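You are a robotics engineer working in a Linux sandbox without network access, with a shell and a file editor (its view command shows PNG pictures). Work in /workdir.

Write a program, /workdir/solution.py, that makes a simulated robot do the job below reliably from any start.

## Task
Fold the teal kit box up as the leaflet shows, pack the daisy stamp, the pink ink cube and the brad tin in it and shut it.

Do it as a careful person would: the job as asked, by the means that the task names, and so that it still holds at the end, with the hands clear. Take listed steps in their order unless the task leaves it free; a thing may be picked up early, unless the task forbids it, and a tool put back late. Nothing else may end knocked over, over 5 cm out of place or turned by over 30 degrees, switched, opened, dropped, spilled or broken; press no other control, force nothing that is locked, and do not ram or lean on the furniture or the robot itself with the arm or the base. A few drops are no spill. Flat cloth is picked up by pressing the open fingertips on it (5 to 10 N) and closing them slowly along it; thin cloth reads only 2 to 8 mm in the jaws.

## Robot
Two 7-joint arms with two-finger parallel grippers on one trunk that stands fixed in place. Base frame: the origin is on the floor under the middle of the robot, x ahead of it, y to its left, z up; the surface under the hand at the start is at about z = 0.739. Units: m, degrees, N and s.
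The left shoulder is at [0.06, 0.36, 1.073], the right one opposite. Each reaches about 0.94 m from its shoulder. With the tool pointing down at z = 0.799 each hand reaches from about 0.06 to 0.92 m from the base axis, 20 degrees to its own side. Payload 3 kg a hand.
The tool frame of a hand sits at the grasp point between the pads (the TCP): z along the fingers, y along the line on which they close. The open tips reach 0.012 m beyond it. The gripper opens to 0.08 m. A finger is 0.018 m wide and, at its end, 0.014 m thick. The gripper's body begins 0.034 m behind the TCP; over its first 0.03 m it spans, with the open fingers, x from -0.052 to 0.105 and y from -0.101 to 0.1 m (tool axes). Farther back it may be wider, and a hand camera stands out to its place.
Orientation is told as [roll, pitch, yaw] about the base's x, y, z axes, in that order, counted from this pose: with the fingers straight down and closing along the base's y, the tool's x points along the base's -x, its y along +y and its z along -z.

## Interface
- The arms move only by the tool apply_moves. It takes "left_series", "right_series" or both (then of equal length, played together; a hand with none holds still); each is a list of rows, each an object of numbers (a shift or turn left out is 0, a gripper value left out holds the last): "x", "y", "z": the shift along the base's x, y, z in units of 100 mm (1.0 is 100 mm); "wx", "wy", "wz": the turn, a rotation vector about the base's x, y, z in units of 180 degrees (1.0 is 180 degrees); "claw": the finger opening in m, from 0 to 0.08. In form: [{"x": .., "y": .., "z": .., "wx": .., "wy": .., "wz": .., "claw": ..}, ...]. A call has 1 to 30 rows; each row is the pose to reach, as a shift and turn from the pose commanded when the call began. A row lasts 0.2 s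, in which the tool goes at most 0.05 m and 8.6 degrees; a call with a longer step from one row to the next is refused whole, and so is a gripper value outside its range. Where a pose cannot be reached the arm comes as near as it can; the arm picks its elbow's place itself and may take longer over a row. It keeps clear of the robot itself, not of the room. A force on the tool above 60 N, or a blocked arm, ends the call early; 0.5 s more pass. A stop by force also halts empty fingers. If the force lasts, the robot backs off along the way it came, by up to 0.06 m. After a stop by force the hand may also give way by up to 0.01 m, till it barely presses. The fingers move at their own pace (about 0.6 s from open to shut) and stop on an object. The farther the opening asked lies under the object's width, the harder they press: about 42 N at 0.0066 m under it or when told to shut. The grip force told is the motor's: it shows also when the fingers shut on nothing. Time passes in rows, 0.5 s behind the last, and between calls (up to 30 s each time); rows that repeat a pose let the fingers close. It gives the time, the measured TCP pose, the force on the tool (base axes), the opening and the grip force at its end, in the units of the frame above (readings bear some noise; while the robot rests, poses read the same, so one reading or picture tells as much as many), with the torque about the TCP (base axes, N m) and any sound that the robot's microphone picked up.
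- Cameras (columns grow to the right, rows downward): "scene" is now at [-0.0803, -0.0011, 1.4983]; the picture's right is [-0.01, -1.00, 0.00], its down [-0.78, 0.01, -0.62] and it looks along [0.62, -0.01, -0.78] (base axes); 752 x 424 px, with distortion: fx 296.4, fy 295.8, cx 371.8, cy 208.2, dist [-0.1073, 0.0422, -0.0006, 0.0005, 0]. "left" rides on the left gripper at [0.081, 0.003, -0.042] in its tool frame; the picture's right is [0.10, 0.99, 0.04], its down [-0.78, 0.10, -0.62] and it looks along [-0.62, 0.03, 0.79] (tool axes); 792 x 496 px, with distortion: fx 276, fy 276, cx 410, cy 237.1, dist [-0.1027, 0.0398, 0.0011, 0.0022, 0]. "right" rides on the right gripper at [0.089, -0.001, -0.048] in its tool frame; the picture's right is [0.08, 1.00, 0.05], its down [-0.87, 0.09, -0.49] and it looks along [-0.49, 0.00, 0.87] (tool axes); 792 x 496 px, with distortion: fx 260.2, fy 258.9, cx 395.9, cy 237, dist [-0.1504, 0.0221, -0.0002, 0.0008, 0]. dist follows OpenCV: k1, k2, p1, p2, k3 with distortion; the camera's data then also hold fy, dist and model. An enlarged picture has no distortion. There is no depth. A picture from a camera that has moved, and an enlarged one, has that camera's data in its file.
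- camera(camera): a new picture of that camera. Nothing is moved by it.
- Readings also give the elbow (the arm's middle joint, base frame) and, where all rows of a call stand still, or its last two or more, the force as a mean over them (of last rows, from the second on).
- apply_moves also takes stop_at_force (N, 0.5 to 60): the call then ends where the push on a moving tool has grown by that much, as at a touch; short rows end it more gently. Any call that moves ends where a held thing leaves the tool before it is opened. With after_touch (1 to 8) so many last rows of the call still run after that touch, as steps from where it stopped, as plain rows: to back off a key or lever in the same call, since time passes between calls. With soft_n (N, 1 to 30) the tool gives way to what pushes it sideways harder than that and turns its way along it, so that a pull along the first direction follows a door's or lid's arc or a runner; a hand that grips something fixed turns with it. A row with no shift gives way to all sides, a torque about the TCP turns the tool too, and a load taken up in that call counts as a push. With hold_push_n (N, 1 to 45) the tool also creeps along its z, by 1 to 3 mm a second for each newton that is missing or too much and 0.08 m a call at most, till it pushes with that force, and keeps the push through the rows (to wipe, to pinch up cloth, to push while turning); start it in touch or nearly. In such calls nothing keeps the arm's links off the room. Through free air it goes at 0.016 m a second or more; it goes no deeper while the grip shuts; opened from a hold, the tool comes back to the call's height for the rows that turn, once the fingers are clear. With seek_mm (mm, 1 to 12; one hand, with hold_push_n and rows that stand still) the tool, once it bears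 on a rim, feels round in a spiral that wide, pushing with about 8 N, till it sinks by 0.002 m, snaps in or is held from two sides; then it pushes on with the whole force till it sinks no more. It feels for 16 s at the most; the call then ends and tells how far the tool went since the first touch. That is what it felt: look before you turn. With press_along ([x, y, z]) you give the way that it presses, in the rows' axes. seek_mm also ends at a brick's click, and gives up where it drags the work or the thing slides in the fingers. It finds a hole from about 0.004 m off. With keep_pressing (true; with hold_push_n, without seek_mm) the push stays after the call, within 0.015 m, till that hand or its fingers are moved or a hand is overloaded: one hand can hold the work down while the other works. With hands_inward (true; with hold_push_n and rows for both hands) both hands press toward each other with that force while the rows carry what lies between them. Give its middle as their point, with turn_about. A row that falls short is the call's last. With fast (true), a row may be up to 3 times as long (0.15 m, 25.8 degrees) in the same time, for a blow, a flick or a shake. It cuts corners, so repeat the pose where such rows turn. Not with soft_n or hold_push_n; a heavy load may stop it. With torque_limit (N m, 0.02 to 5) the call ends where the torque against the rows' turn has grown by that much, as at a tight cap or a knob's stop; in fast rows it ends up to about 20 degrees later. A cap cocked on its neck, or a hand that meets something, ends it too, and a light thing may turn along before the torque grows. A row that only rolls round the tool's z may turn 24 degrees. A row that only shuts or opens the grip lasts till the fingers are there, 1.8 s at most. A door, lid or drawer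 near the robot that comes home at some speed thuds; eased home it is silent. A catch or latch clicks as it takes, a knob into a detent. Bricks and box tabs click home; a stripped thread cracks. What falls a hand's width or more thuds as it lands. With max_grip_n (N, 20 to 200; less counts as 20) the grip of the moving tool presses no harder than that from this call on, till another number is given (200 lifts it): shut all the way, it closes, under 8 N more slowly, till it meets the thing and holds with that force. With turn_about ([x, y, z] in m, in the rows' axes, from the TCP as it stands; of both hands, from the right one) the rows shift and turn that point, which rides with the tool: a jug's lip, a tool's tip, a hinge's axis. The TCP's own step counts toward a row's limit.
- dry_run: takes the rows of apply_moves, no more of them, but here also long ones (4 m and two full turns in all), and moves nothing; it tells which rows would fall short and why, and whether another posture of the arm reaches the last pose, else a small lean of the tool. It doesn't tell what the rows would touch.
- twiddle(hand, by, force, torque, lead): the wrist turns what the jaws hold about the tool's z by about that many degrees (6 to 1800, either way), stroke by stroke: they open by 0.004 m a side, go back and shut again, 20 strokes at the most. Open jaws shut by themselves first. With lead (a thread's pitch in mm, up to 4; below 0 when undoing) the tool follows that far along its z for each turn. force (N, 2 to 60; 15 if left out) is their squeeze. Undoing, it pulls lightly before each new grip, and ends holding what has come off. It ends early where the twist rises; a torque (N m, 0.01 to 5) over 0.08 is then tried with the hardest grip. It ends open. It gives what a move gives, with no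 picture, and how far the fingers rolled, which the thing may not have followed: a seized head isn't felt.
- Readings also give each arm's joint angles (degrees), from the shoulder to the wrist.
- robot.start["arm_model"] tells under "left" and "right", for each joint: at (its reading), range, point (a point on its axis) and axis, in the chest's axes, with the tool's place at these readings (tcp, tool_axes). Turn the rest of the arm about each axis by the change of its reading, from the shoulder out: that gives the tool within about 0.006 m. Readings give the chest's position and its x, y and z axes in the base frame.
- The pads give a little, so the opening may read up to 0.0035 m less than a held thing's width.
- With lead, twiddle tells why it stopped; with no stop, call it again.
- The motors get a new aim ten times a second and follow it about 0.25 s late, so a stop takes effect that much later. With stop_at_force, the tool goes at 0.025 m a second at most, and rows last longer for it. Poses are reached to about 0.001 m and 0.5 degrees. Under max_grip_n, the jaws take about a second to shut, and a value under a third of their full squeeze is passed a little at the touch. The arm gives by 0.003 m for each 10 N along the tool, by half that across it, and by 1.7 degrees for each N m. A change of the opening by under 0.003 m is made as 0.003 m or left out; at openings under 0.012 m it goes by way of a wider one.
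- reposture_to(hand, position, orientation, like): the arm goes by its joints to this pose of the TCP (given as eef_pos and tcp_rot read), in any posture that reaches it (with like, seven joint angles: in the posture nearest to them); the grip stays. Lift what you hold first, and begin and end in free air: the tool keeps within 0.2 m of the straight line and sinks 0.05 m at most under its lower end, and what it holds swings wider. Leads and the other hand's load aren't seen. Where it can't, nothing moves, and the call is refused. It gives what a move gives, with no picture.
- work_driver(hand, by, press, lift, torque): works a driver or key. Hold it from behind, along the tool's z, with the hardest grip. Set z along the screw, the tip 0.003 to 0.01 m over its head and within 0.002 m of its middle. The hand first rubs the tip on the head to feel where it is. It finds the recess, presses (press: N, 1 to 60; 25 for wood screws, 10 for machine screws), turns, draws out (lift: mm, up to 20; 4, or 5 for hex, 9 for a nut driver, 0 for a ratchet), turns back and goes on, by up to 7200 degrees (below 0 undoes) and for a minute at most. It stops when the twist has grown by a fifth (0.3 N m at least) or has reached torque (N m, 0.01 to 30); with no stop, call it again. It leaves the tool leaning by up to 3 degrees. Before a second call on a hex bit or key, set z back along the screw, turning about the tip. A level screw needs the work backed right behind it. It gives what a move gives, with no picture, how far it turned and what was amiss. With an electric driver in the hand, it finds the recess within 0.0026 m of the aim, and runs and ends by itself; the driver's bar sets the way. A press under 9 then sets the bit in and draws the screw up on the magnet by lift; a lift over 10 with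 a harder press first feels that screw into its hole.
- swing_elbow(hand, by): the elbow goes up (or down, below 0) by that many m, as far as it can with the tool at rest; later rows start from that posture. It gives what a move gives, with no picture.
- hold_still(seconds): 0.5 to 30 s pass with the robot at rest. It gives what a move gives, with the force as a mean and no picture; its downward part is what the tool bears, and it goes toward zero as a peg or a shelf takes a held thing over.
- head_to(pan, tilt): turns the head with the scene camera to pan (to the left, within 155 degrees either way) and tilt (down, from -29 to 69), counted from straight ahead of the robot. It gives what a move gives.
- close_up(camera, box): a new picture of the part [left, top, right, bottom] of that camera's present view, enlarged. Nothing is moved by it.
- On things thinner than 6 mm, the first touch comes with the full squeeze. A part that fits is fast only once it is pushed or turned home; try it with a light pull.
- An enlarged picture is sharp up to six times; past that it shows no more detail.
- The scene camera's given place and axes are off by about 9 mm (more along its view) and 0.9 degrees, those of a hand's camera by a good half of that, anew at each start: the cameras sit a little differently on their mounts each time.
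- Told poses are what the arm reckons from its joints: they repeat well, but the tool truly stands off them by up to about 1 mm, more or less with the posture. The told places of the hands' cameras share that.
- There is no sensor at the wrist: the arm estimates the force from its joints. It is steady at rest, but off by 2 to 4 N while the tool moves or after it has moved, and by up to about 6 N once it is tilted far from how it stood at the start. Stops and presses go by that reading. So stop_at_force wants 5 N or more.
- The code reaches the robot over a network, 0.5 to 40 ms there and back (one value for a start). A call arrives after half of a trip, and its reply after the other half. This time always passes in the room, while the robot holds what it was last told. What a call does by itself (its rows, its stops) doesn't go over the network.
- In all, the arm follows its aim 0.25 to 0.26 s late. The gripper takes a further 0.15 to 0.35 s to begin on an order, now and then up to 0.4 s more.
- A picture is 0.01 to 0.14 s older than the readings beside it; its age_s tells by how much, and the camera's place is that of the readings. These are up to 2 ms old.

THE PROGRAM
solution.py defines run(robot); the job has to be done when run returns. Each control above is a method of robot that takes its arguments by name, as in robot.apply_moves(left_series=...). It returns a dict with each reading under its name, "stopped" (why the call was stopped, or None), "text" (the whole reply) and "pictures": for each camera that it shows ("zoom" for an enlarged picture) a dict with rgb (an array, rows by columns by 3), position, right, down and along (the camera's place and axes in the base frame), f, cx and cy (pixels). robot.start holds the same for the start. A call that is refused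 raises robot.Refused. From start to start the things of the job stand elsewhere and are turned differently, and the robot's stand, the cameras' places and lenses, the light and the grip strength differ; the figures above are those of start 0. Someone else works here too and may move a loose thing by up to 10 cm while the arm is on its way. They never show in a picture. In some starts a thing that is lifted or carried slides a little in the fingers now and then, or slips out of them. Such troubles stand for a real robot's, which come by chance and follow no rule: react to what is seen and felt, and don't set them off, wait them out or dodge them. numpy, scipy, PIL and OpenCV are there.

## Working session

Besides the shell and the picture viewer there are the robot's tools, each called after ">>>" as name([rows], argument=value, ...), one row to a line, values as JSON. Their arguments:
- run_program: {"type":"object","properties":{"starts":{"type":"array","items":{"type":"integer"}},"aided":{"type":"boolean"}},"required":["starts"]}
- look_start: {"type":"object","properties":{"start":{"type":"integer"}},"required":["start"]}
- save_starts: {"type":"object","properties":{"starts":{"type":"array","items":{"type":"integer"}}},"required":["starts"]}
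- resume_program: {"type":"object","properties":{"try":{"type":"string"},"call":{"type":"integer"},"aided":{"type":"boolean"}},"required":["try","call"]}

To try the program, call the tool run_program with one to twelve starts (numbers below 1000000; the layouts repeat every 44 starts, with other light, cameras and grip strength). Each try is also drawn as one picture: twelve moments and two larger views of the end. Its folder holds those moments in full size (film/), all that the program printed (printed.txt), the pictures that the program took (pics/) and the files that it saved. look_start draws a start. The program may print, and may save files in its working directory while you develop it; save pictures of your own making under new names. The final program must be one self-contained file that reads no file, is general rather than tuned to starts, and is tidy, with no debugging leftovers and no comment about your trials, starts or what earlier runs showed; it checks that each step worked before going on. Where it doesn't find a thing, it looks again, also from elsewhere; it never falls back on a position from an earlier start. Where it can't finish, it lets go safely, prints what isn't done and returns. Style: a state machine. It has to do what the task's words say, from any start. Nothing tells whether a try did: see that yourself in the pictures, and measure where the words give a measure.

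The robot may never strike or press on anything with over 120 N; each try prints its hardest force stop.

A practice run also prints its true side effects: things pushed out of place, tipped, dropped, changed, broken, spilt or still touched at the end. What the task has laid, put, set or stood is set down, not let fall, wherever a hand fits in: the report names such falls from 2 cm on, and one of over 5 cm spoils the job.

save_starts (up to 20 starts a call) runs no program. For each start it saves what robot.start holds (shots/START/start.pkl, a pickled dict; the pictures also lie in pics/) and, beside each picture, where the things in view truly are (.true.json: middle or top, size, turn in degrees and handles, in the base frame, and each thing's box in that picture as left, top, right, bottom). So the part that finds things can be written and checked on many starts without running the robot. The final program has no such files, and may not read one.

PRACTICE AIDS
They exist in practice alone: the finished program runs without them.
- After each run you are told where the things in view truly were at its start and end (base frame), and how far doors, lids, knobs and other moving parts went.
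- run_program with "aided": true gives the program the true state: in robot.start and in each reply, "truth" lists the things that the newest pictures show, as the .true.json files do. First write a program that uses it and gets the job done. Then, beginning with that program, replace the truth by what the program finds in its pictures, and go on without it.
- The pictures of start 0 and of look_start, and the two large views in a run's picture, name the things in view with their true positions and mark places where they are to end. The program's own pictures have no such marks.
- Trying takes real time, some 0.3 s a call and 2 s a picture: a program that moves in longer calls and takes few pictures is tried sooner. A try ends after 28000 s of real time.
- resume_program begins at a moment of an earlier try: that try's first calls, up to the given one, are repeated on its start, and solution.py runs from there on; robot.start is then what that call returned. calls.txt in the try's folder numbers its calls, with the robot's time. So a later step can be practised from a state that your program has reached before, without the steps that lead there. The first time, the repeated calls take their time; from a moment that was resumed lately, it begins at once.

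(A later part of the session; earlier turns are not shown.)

```bash
cd /workdir; cat > sb.sh <<'E'
#!/bin/bash
# ./sb.sh RUN : setbacks with the trace line that led to them
for d in /workdir/runs/$1*; do echo ${d##*/}; grep SETBACK $d/log.txt | while read n rest; do n=${n#\#}
echo "  $n $(echo $rest | cut -c9-45) $(echo $rest | grep -o "\[.*" | tr -d "' ") :: $(grep "^$n " $d/trace.txt | head -1 | cut -d' ' -f3- | sed 's/stopped.*//; s/  */ /g' | cut -c1-110)"; done; done
E
chmod +x sb.sh; ./sb.sh 050 | grep -v squarely; grep -n "beside(" solution.py | cut -c1-90 | head -5; grep -h "find brad\|pick:.*g[0-5]" runs/050_start5/trace.txt | tail -4
```

```text
050_start0
  266 the front wall did not come up with t [lock_front:1280] ::  L(-50.7,-65.9,22.0)F(-1,0,0)g3 | 
050_start12
  240 stopped in row 14 (left hand): the fo [lock_front:1270,go:1642,go:875] ::  L(-52.3,-57.5,70.8)F(0,-3,5)g34 | RS=86 LFE=92 RBE=82 LBE=84 FW=76 WT=83 IW=7 box(-4,5,-1) 
  282 stopped in row 13 (left hand): the fo [lock_front:1270,go:1642,go:875] ::  L(-52.7,-55.5,70.3)F(-2,-1,4)g34 | LFE=100 RBE=78 LBE=80 FW=89 WT=72 box(-2,1,0) 
  623 TRIPPED ['shut:1334', 'go:1643'] [shut:1334,go:1643] ::  R(0.0,49.4,71.7)F(3,-2,0)g80 | WT=92 LID=59 FL=54 
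  664 stopped in row 4 (right hand): the fo [raise_back:1297,pinch:1059,approach:881] ::  R(-7.7,-46.9,171.2)F(-1,-1,4)g43 | LBE=92 BW=57 LID=64 FL=25 box(-8,-54,8) 
  678 the box is no longer where it was ['r [raise_back:1297,pinch:1060,glance:1608] :: 
  702 the box is no longer where it was ['r [raise_back:1297,pinch:1060,glance:1608] :: 
050_start19
  49 stopped in row 4 (right hand): the fo [raise_side:1197,slide_blank:1042,steer:1053] ::  L(-94.7,-27.8,16.4)F(1,-1,-0)g0 R(87.3,33.4,16.2)F(-1,0,0)g8 | box(-2,1,4) 
  267 the front wall did not come up with t [lock_front:1280] ::  L(-50.6,-65.9,21.9)F(-0,1,0)g3 | 
  322 the tabs did not click into their slo [lock_front:1287] ::  L(-52.7,-66.2,21.1)F(-0,1,2)g25 | WT=65 IW=97 BW=0 box(-4,-4,0) 
  374 stopped in row 21 (left hand): the fo [lock_front:1270,go:1642,go:875] ::  L(-54.3,-60.8,57.3)F(-2,-2,4)g36 | RS=86 RFE=91 FW=90 WT=37 IW=68 box(-3,-1,0) 
  459 stopped in row 17 (left hand): the fo [lock_front:1270,go:1642,go:875] ::  L(-53.9,-61.0,57.1)F(-2,1,4)g36 | RS=86 FW=90 WT=36 IW=70 box(-3,0,0) 
  500 the tabs did not click into their slo [lock_front:1287] ::  L(-52.3,-66.6,21.0)F(1,0,3)g25 | WT=64 IW=99 box(-1,-3,1) 
  568 stopped in row 4 (left hand): the for [raise_side:1198,crease:1181,hold:952] ::  L(-21.4,0.0,38.8)F(-1,-1,3)g60 | WT=37 IW=65 
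  637 stopped in row 17 (left hand): the fo [lock_front:1270,go:1642,go:875] ::  L(-53.2,-59.7,56.7)F(-2,2,3)g34 | RBE=107 LBE=92 FW=90 WT=39 IW=69 box(-10,1,-1) 
050_start33
  131 stopped in row 2 (right hand): the fo [raise_side:1198,crease:1186,go:1642] ::  L(-146.9,2.2,12.3)F(1,-0,2)g0 | box(4,0,-1) 
  429 stopped in row 3 (right hand): the fo [fold_wing:1310,crease:1179,feel:940] :: P R(144.4,211.6,12.0)F(2,0,4)g0 | 
050_start5
  144 stopped in row 3 (left hand): the for [raise_side:1198,crease:1186,go:1642] ::  R(145.5,0.1,13.1)F(0,0,-0)g0 | box(-4,2,0) 
  308 TRIPPED ['lock_front:1274', 'go:1643' [lock_front:1274,go:1643] ::  L(-50.2,-61.3,22.0)F(-1,1,-2)g25 | 
050_start7
  90 stopped in row 3 (left hand): the for [raise_side:1198,crease:1185,catch_edge:1143] ::  R(146.0,0.1,12.8)F(-0,-0,-0)g0 | box(-6,1,-1) 
  248 TRIPPED ['lock_front:1268', 'go:1643' [lock_front:1268,go:1643] ::  L(-52.4,-72.7,93.0)F(-2,-0,2)g34 | RFE=89 LFE=89 RBE=85 FW=83 WT=46 IW=12 box(-1,1,0) 
1135:        self.go(hand, [beside(7, 40), beside(7, 4)], step=25)
1136:        self.go(hand, [beside(5, 0.3), beside(2, 0.3)], step=1.3)
1137:        height = 0.3 - np.clip(self.local(self.arms.pose(hand))[0][2] - beside(2, 0.5
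1138:        self.go(hand, beside(-7, height), step=1.3)
1143:        self.go(hand, beside(-7 - deeper, height), step=1.3)
#729 find brad tin 14 0.60 (0.0,-2.0) 0
730 pick:1430  L(-67.1,-215.8,47.9)F(-1,-1,-2)g54 |    
731 pick:1431  L(-68.0,-215.8,26.3)F(-1,-2,-1)g54 |    
732 pick:1433  L(-68.1,-215.8,26.4)F(-2,-2,-1)g46 |    
```

```bash
cd /workdir && cat > dev/t15.py <<'E'
"""catch summary: t15.py RUNGLOB stepword"""
import sys,glob,re
for d in sorted(glob.glob('/workdir/runs/'+sys.argv[1])):
    L=[l for l in open(d+'/trace.txt') if 'glance' not in l and ' hold ' not in l]; st=''
    for i,l in enumerate(L):
        if l[:2]=='==': st=l
        if 'catch_' in l and 'catch_' not in L[i-1] and re.search(sys.argv[2],st):
            P=[x for x in L[i-12:i] if ' P ' in x]; g=lambda x:re.search(r'[LR]\((.*?),(.*?),(.*?)\)F(\(.*?\))',x); z=float(g(P[-2])[3]); n=sum('catch_' in x for x in L[i:i+5])
            print(d[-7:].split('t')[-1],''.join(w[0] for w in st.split()[3:]),'H'+g(P[-1])[4],*[f"| {float(g(x)[3])-z:.1f}{g(x)[4]} "+re.sub(r'stopped.*','STOP',x.split('|')[1]).strip() for x in L[i+1:i+n+1] if g(x)],end='\n')
E
python3 dev/t15.py '050*' lock | sed 's/-0\([,)]\)/0\1/g; s/  */ /g; s/box//g'; python3 dev/t15.py '050_start[03]*' 'side|wing|flap' | sed 's/-0\([,)]\)/0\1/g; s/  */ /g; s/box//g'
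```

```text
0 fw H(5,1,28) | 0.6(1,1,0) | 0.8(-2,-11,3) | 0.9(-2,-13,3) (-1,2,0) | 59.3(0,-2,-2) WT=6 IW=-2 (-1,3,0)
0 fw H(5,2,26) | 0.8(-1,-1,-1) | 0.9(-1,-13,2) (-1,1,0) | 0.9(-2,-13,2) | 60.2(-2,-5,-1) FW=16 WT=28 IW=13 BW=2 (0,2,0) t2
12 fw H(9,-5,29) | 1.4(-1,0,0) | 0.2(-1,-11,4) (0,2,-1) | 0.2(-1,-13,4) (0,3,-1) | 59.5(1,-1,-2) WT=6 IW=-2 (-1,3,-1)
19 fw H(5,1,29) | 0.8(-1,-1,0) | 0.4(-1,-14,3) (-2,0,0) | 0.4(-1,-14,3) | 59.9(0,0,-1) WT=7 IW=-2 (-2,1,0)
19 fw H(8,1,29) | 0.6(-1,-1,0) | 0.3(-2,-10,2) (-2,-1,0) | 0.3(-2,-12,2) (-2,0,0) | 58.7(0,-3,0) FW=15 WT=31 IW=13 BW=2 (-2,0,0) t1
33 fw H(6,2,29) | 0.3(-1,-1,2) | -0.3(-1,-15,4) (-1,1,0) | -0.3(-1,-15,3) | 59.8(-2,-5,2) FW=19 WT=24 IW=14 (-1,2,0)
5 fw H(8,3,28) | 0.6(-1,-1,-1) | 0.5(-1,-10,1) (-2,1,-1) | 0.1(-1,-11,1) (-3,2,-1) | 58.0(-1,-1,-1) WT=7 IW=-2
5 fw H(6,3,30) | 0.3(-1,-1,-1) | 0.7(-2,-8,0) | 0.6(-2,-10,1) (-2,1,-1) | 57.5(-2,-4,0) FW=12 WT=33 IW=10 BW=4 (-2,1,-1) t4
7 fw H(5,1,29) | 0.7(-2,0,1) | 0.5(-1,-13,2) | 0.5(-2,-13,2) | 59.8(-3,-3,0) FW=16 WT=28 IW=15 (-2,2,0)
0 ls H(4,-3,26) | 0.1(-2,0,0) | 0.8(-13,-3,1) | 0.8(-12,-2,1) | 36.2(-13,-4,9) LS=53 (4,1,0)
0 rs H(-6,-6,28) | 0.2(1,1,0) | 0.0(14,2,4) | 0.0(14,2,4) | 35.9(14,-1,11) RS=53 (-2,2,0)
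0 lw H(5,0,27) | 0.3(-6,-1,6) | 0.3(-11,0,5) | 0.3(-13,-1,6) | 23.6(-9,1,2) LW=56
0 rw H(-4,-12,28) | 0.2(3,2,4) | 0.4(15,1,6) | 0.4(15,1,6) | 29.0(16,-2,14) RW=52 (-1,-1,0) t41
0 f H(-6,-13,30) | 0.6(-1,0,1) | 1.6(-4,10,1) FL=2 | 1.8(-3,12,0) | 28.6(1,11,8) FL=50 (0,-3,0) t41
33 ls H(2,-8,28) | 0.8(-1,0,3) | 1.0(-14,-1,7) (1,0,-1) | 1.0(-14,-1,7) | 0.4(1,0,2) (4,0,-1) STOP
33 ls H(3,-8,30) | 0.6(-1,0,2) | 0.5(-16,-1,9) (0,0,0) | 0.5(-15,0,8) | 37.4(-13,0,11) LS=56 (2,0,0)
33 rs H(-8,-6,27) | 0.2(2,-1,0) | 1.2(13,-1,2) | 1.2(16,-1,2) | 37.0(12,-4,9) RS=53 (-2,1,-1)
33 lw H(5,-2,29) | -0.1(-2,1,1) | 0.6(-13,1,1) | 0.6(-13,1,1) | 30.1(-14,-6,11) LW=54
33 rw H(-5,-10,27) | 0.5(2,0,2) | -0.1(14,-1,4) | -0.1(14,-1,4) | 26.0(8,1,4) RW=57
33 f H(-6,-9,27) | 0.7(1,0,1) | 1.5(-1,12,0) FL=2 | 1.3(-1,14,1) | 28.4(4,13,10) FL=50 (-1,-2,-1) t41
```

```bash
cd /workdir && wc -l src/*.py && cat b.sh sb.sh tr.sh lg.sh
```

```text
   99 src/a_base.py
   90 src/b_card.py
  230 src/c_arms.py
  230 src/d_vision.py
  138 src/e_room.py
   61 src/f_goods.py
  232 src/g_bench.py
  267 src/h_job.py
  116 src/i_pack.py
   62 src/j_run.py
 1525 total
#!/bin/bash
# ./b.sh            final build;   ./b.sh dev "OPT=dict(...)" [RUN STATE-NAME]   build with dev hook
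cd /workdir; cat src/*.py > solution.py
if [ "$1" = dev ]; then
python3 - >> solution.py <<F
import glob,pickle,base64,sys
print('OPT=dict($2)')
blob=None
if "$3":
    d=glob.glob('runs/$3*')[0]; L=[l.split('|') for l in open(d+'/states.txt') if "$4" in l.split('|')[1]]
    n,name,blob=L[0]; print('resume',d,'call',n,name,file=sys.stderr); blob=blob.strip()
print('BLOB=',repr(blob))
F
cat dev/hook.py >> solution.py; fi
python3 -c "
import ast,builtins,sys
src=open('solution.py').read(); t=ast.parse(src)
d={n.id for n in ast.walk(t) if isinstance(n,ast.Name) and not isinstance(n.ctx,ast.Load)}|{n.name for n in ast.walk(t) if isinstance(n,(ast.FunctionDef,ast.ClassDef,ast.ExceptHandler))}|{n.arg for n in ast.walk(t) if isinstance(n,ast.arg)}|{(a.asname or a.name) for n in ast.walk(t) if isinstance(n,(ast.Import,ast.ImportFrom)) for a in n.names}|set(dir(builtins))
u={n.id for n in ast.walk(t) if isinstance(n,ast.Name)}-d
if u: print('UNDEFINED',u)
"
#!/bin/bash
# ./sb.sh RUN : setbacks with the trace line that led to them
for d in /workdir/runs/$1*; do echo ${d##*/}; grep SETBACK $d/log.txt | while read n rest; do n=${n#\#}
echo "  $n $(echo $rest | cut -c9-45) $(echo $rest | grep -o "\[.*" | tr -d "' ") :: $(grep "^$n " $d/trace.txt | head -1 | cut -d' ' -f3- | sed 's/stopped.*//; s/  */ /g' | cut -c1-110)"; done; done
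#!/bin/bash
# ./tr.sh RUN FROM TO  : trace lines
grep -v -e " repo " -e survey -e glance /workdir/runs/$1*/trace.txt | awk -v a=$2 -v b=${3:-9999} '$1+0>=a && $1+0<=b' | sed 's/  */ /g; s/-0\([,)]\)/0\1/g' | cut -c1-${4:-170}
#!/bin/bash
cd /workdir; for d in $(ls -d runs/* | tail -${1:-1}); do echo $d; cat $d/log.txt; done; date
```

```bash
cd /workdir && cat src/a_base.py src/b_card.py
```

```text
"""Folds the teal kit box, packs the stamp, the ink cube and the tin in it and shuts it.

Lengths are in mm, angles in degrees. A pose is a pair (position, rotation matrix). The box frame lies on
the table under the middle of the box's floor, with y toward the lid and z up.
"""
import itertools
from collections import Counter, namedtuple
from functools import partial

import cv2
import numpy as np
from scipy.optimize import least_squares
from scipy.spatial.distance import cdist
from scipy.spatial.transform import Rotation

SIDE = {"left": -1, "right": 1}
HAND = {-1: "left", 1: "right"}
UP = np.array([0.0, 0.0, 1.0])


class Setback(Exception):
    """A step did not go as planned; it may be tried again."""


# ---------------------------------------------------------------------------------------------- geometry

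def sind(angle):
    return np.sin(np.radians(angle))


def cosd(angle):
    return np.cos(np.radians(angle))


def wrap(angle):
    return (angle + 180) % 360 - 180


def bearing(vector):
    return np.degrees(np.arctan2(vector[1], vector[0]))


def length(vectors):
    return np.linalg.norm(vectors, axis=-1)


def unit(vectors):
    return vectors / np.maximum(length(vectors), 1e-9)[..., None]


def dot(a, b):
    return (a * b).sum(-1)


def turn(vector):
    return Rotation.from_rotvec(np.radians(vector)).as_matrix()


def turn_vector(matrix):
    return np.degrees(Rotation.from_matrix(matrix).as_rotvec())


def rx(angle):
    return turn([angle, 0, 0])


def ry(angle):
    return turn([0, angle, 0])


def rz(angle):
    return turn([0, 0, angle])


def heading(angle):
    return np.array([cosd(angle), sind(angle), 0.0])


def flat(points):
    """Spots on the table as complex numbers."""
    return np.asarray(points)[..., :2] @ [1, 1j]


def inside_by(spots, borders):
    """How far the spots lie inside all the borders, each given by its outward bearing and its distance."""
    return np.min([far - (spots * np.exp(-1j * np.radians(way))).real for way, far in borders], 0)


def around(corners, spacing):
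    """Points along a closed polygon."""
    corners = np.asarray(corners, float)
    return np.concatenate([np.linspace(a, b, int(length(b - a) / spacing) + 1, endpoint=False)
                           for a, b in zip(corners, np.roll(corners, -1, 0))])


def mirrored(half):
    return half + [(-x, y) for x, y in half[::-1]]


# ---------------------------------------------------------------------------------------------- the card

Panel = namedtuple("Panel", "parent hinge axis outline cut")
HALF_CARD = 1.5
BACK_HINGE = np.array([0, 71.6, HALF_CARD])
WALL, LID = 48.9, 133.0
FRONT_Y, RIM = -68.3, 52.0


def cutting_pattern():
    """The panels as the blank lies flat; cut lists the edges that show the brown core of the card."""
    panels = {
        "floor": Panel(None, None, None, mirrored([(86.5, -71.6), (86.5, 71.6)]), ()),
        "front": Panel("floor", (0, -71.6), (-1, 0), mirrored([(86.4, -120.7), (86.4, -71.6)]), ()),
        "top": Panel("front", (0, -120.7), (-1, 0), mirrored([(84.4, -127.4), (84.4, -120.7)]), ()),
        "inner": Panel("top", (0, -127.4), (-1, 0), mirrored([(81.8, -175), (84.2, -127.4)]), ()),
        "back": Panel("floor", (0, 71.6), (1, 0), mirrored([(86.4, 71.6), (86.4, 120.5)]), ()),
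        "lid": Panel("back", (0, 120.5), (1, 0), mirrored([(82, 120.5), (82, 253.5)]), ()),
        "flap": Panel("lid", (0, 253.5), (1, 0), mirrored([(76.8, 253.5), (64.5, 293.3)]), (1,)),
    }
    wing = [(81.8, 127), (95.5, 132.2), (106, 142.7), (122.2, 171), (122.2, 229.8), (81.8, 247)]
    ear = [(89.8, 68.2), (133.2, 68.2), (133.2, 105), (122.4, 124.6), (89.8, 124.6)]
    side = [(86.5, -68.2), (135.5, -68.2), (135.5, 68.2), (86.5, 68.2)]
    tab = [(30, -175), (33.3, -178), (63.5, -178), (67, -175)]
    for hand, s in SIDE.items():
        panels[f"{hand} side"] = Panel("floor", (s * 86.5, 0), (0, -s), np.multiply(side, (s, 1)), (1,))
        panels[f"{hand} wing"] = Panel("lid", (s * 81.8, 0), (0, -s), np.multiply(wing, (s, 1)), (3,))
        panels[f"{hand} tab"] = Panel("inner", (0, -175), (-1, 0), np.multiply(tab, (s, 1)), ())
        for end, e in (("front", -1), ("back", 1)):
            panels[f"{hand} {end} ear"] = Panel(f"{hand} side", (0, e * 68.2), (e, 0), np.multiply(ear, (s, e)), (1,))
    return {name: panel._replace(outline=np.c_[panel.outline, np.zeros(len(panel.outline))])
            for name, panel in panels.items()}


PANELS = cutting_pattern()
CREASES = tuple(name for name, panel in PANELS.items() if panel.parent and "tab" not in name)
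BACK_EARS, REAR = ("left back ear", "right back ear"), ("back", "lid")


def flat_blank(x, y, z, yaw):
    """A state of the box: its place, whether the tray is tipped back onto the lid, and each crease's angle."""
    return {"x": x, "y": y, "z": z, "yaw": yaw, "tipped": False, **dict.fromkeys(PANELS, 0.0)}


def box_frame(box):
    return np.array([box["x"], box["y"], box["z"]]), rz(box["yaw"])


def compose(outer, inner):
    return outer[0] + outer[1] @ inner[0], outer[1] @ inner[1]


def pivot(point, matrix):
    """The motion that turns by the matrix about the point."""
    return point - matrix @ point, matrix


def panel_frames(box):
    floor = compose(box_frame(box), pivot(BACK_HINGE, rx(-box["back"] * box["tipped"])))
    frames = {"floor": compose(floor, (HALF_CARD * UP, np.eye(3)))}
    hinged = [(name, panel) for name, panel in PANELS.items() if panel.parent]
    bends = turn([np.append(panel.axis, 0) * box[name] for name, panel in hinged])
    for (name, panel), bend in zip(hinged, bends):
        frames[name] = compose(frames[panel.parent], pivot(np.append(panel.hinge, 0), bend))
    return frames


def panel_corners(box):
    return [PANELS[name].outline @ axes.T + origin for name, (origin, axes) in panel_frames(box).items()]


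def edge_normals(outline):
    normals = unit(np.cross(np.roll(outline, -1, 0) - outline, UP))
    return normals * np.sign(dot(normals, outline - outline.mean(0)))[:, None]


def first_hit(frames, eye, rays):
    """How far each unit ray from the eye goes before it meets a face of the card."""
    nearest = np.full(len(rays), np.inf)
    for name, (origin, axes) in frames.items():
        outline = PANELS[name].outline
        normals = edge_normals(outline)
        start, ways = (eye - origin) @ axes, rays @ axes
        for face in (-HALF_CARD, HALF_CARD):
            far = (face - start[2]) / (ways[:, 2] + 1e-12)
            inside = ((start + ways * far[:, None]) @ normals.T <= dot(normals, outline)).all(1)
            nearest = np.where(inside & (far > 0), np.minimum(nearest, far), nearest)
    return nearest
```

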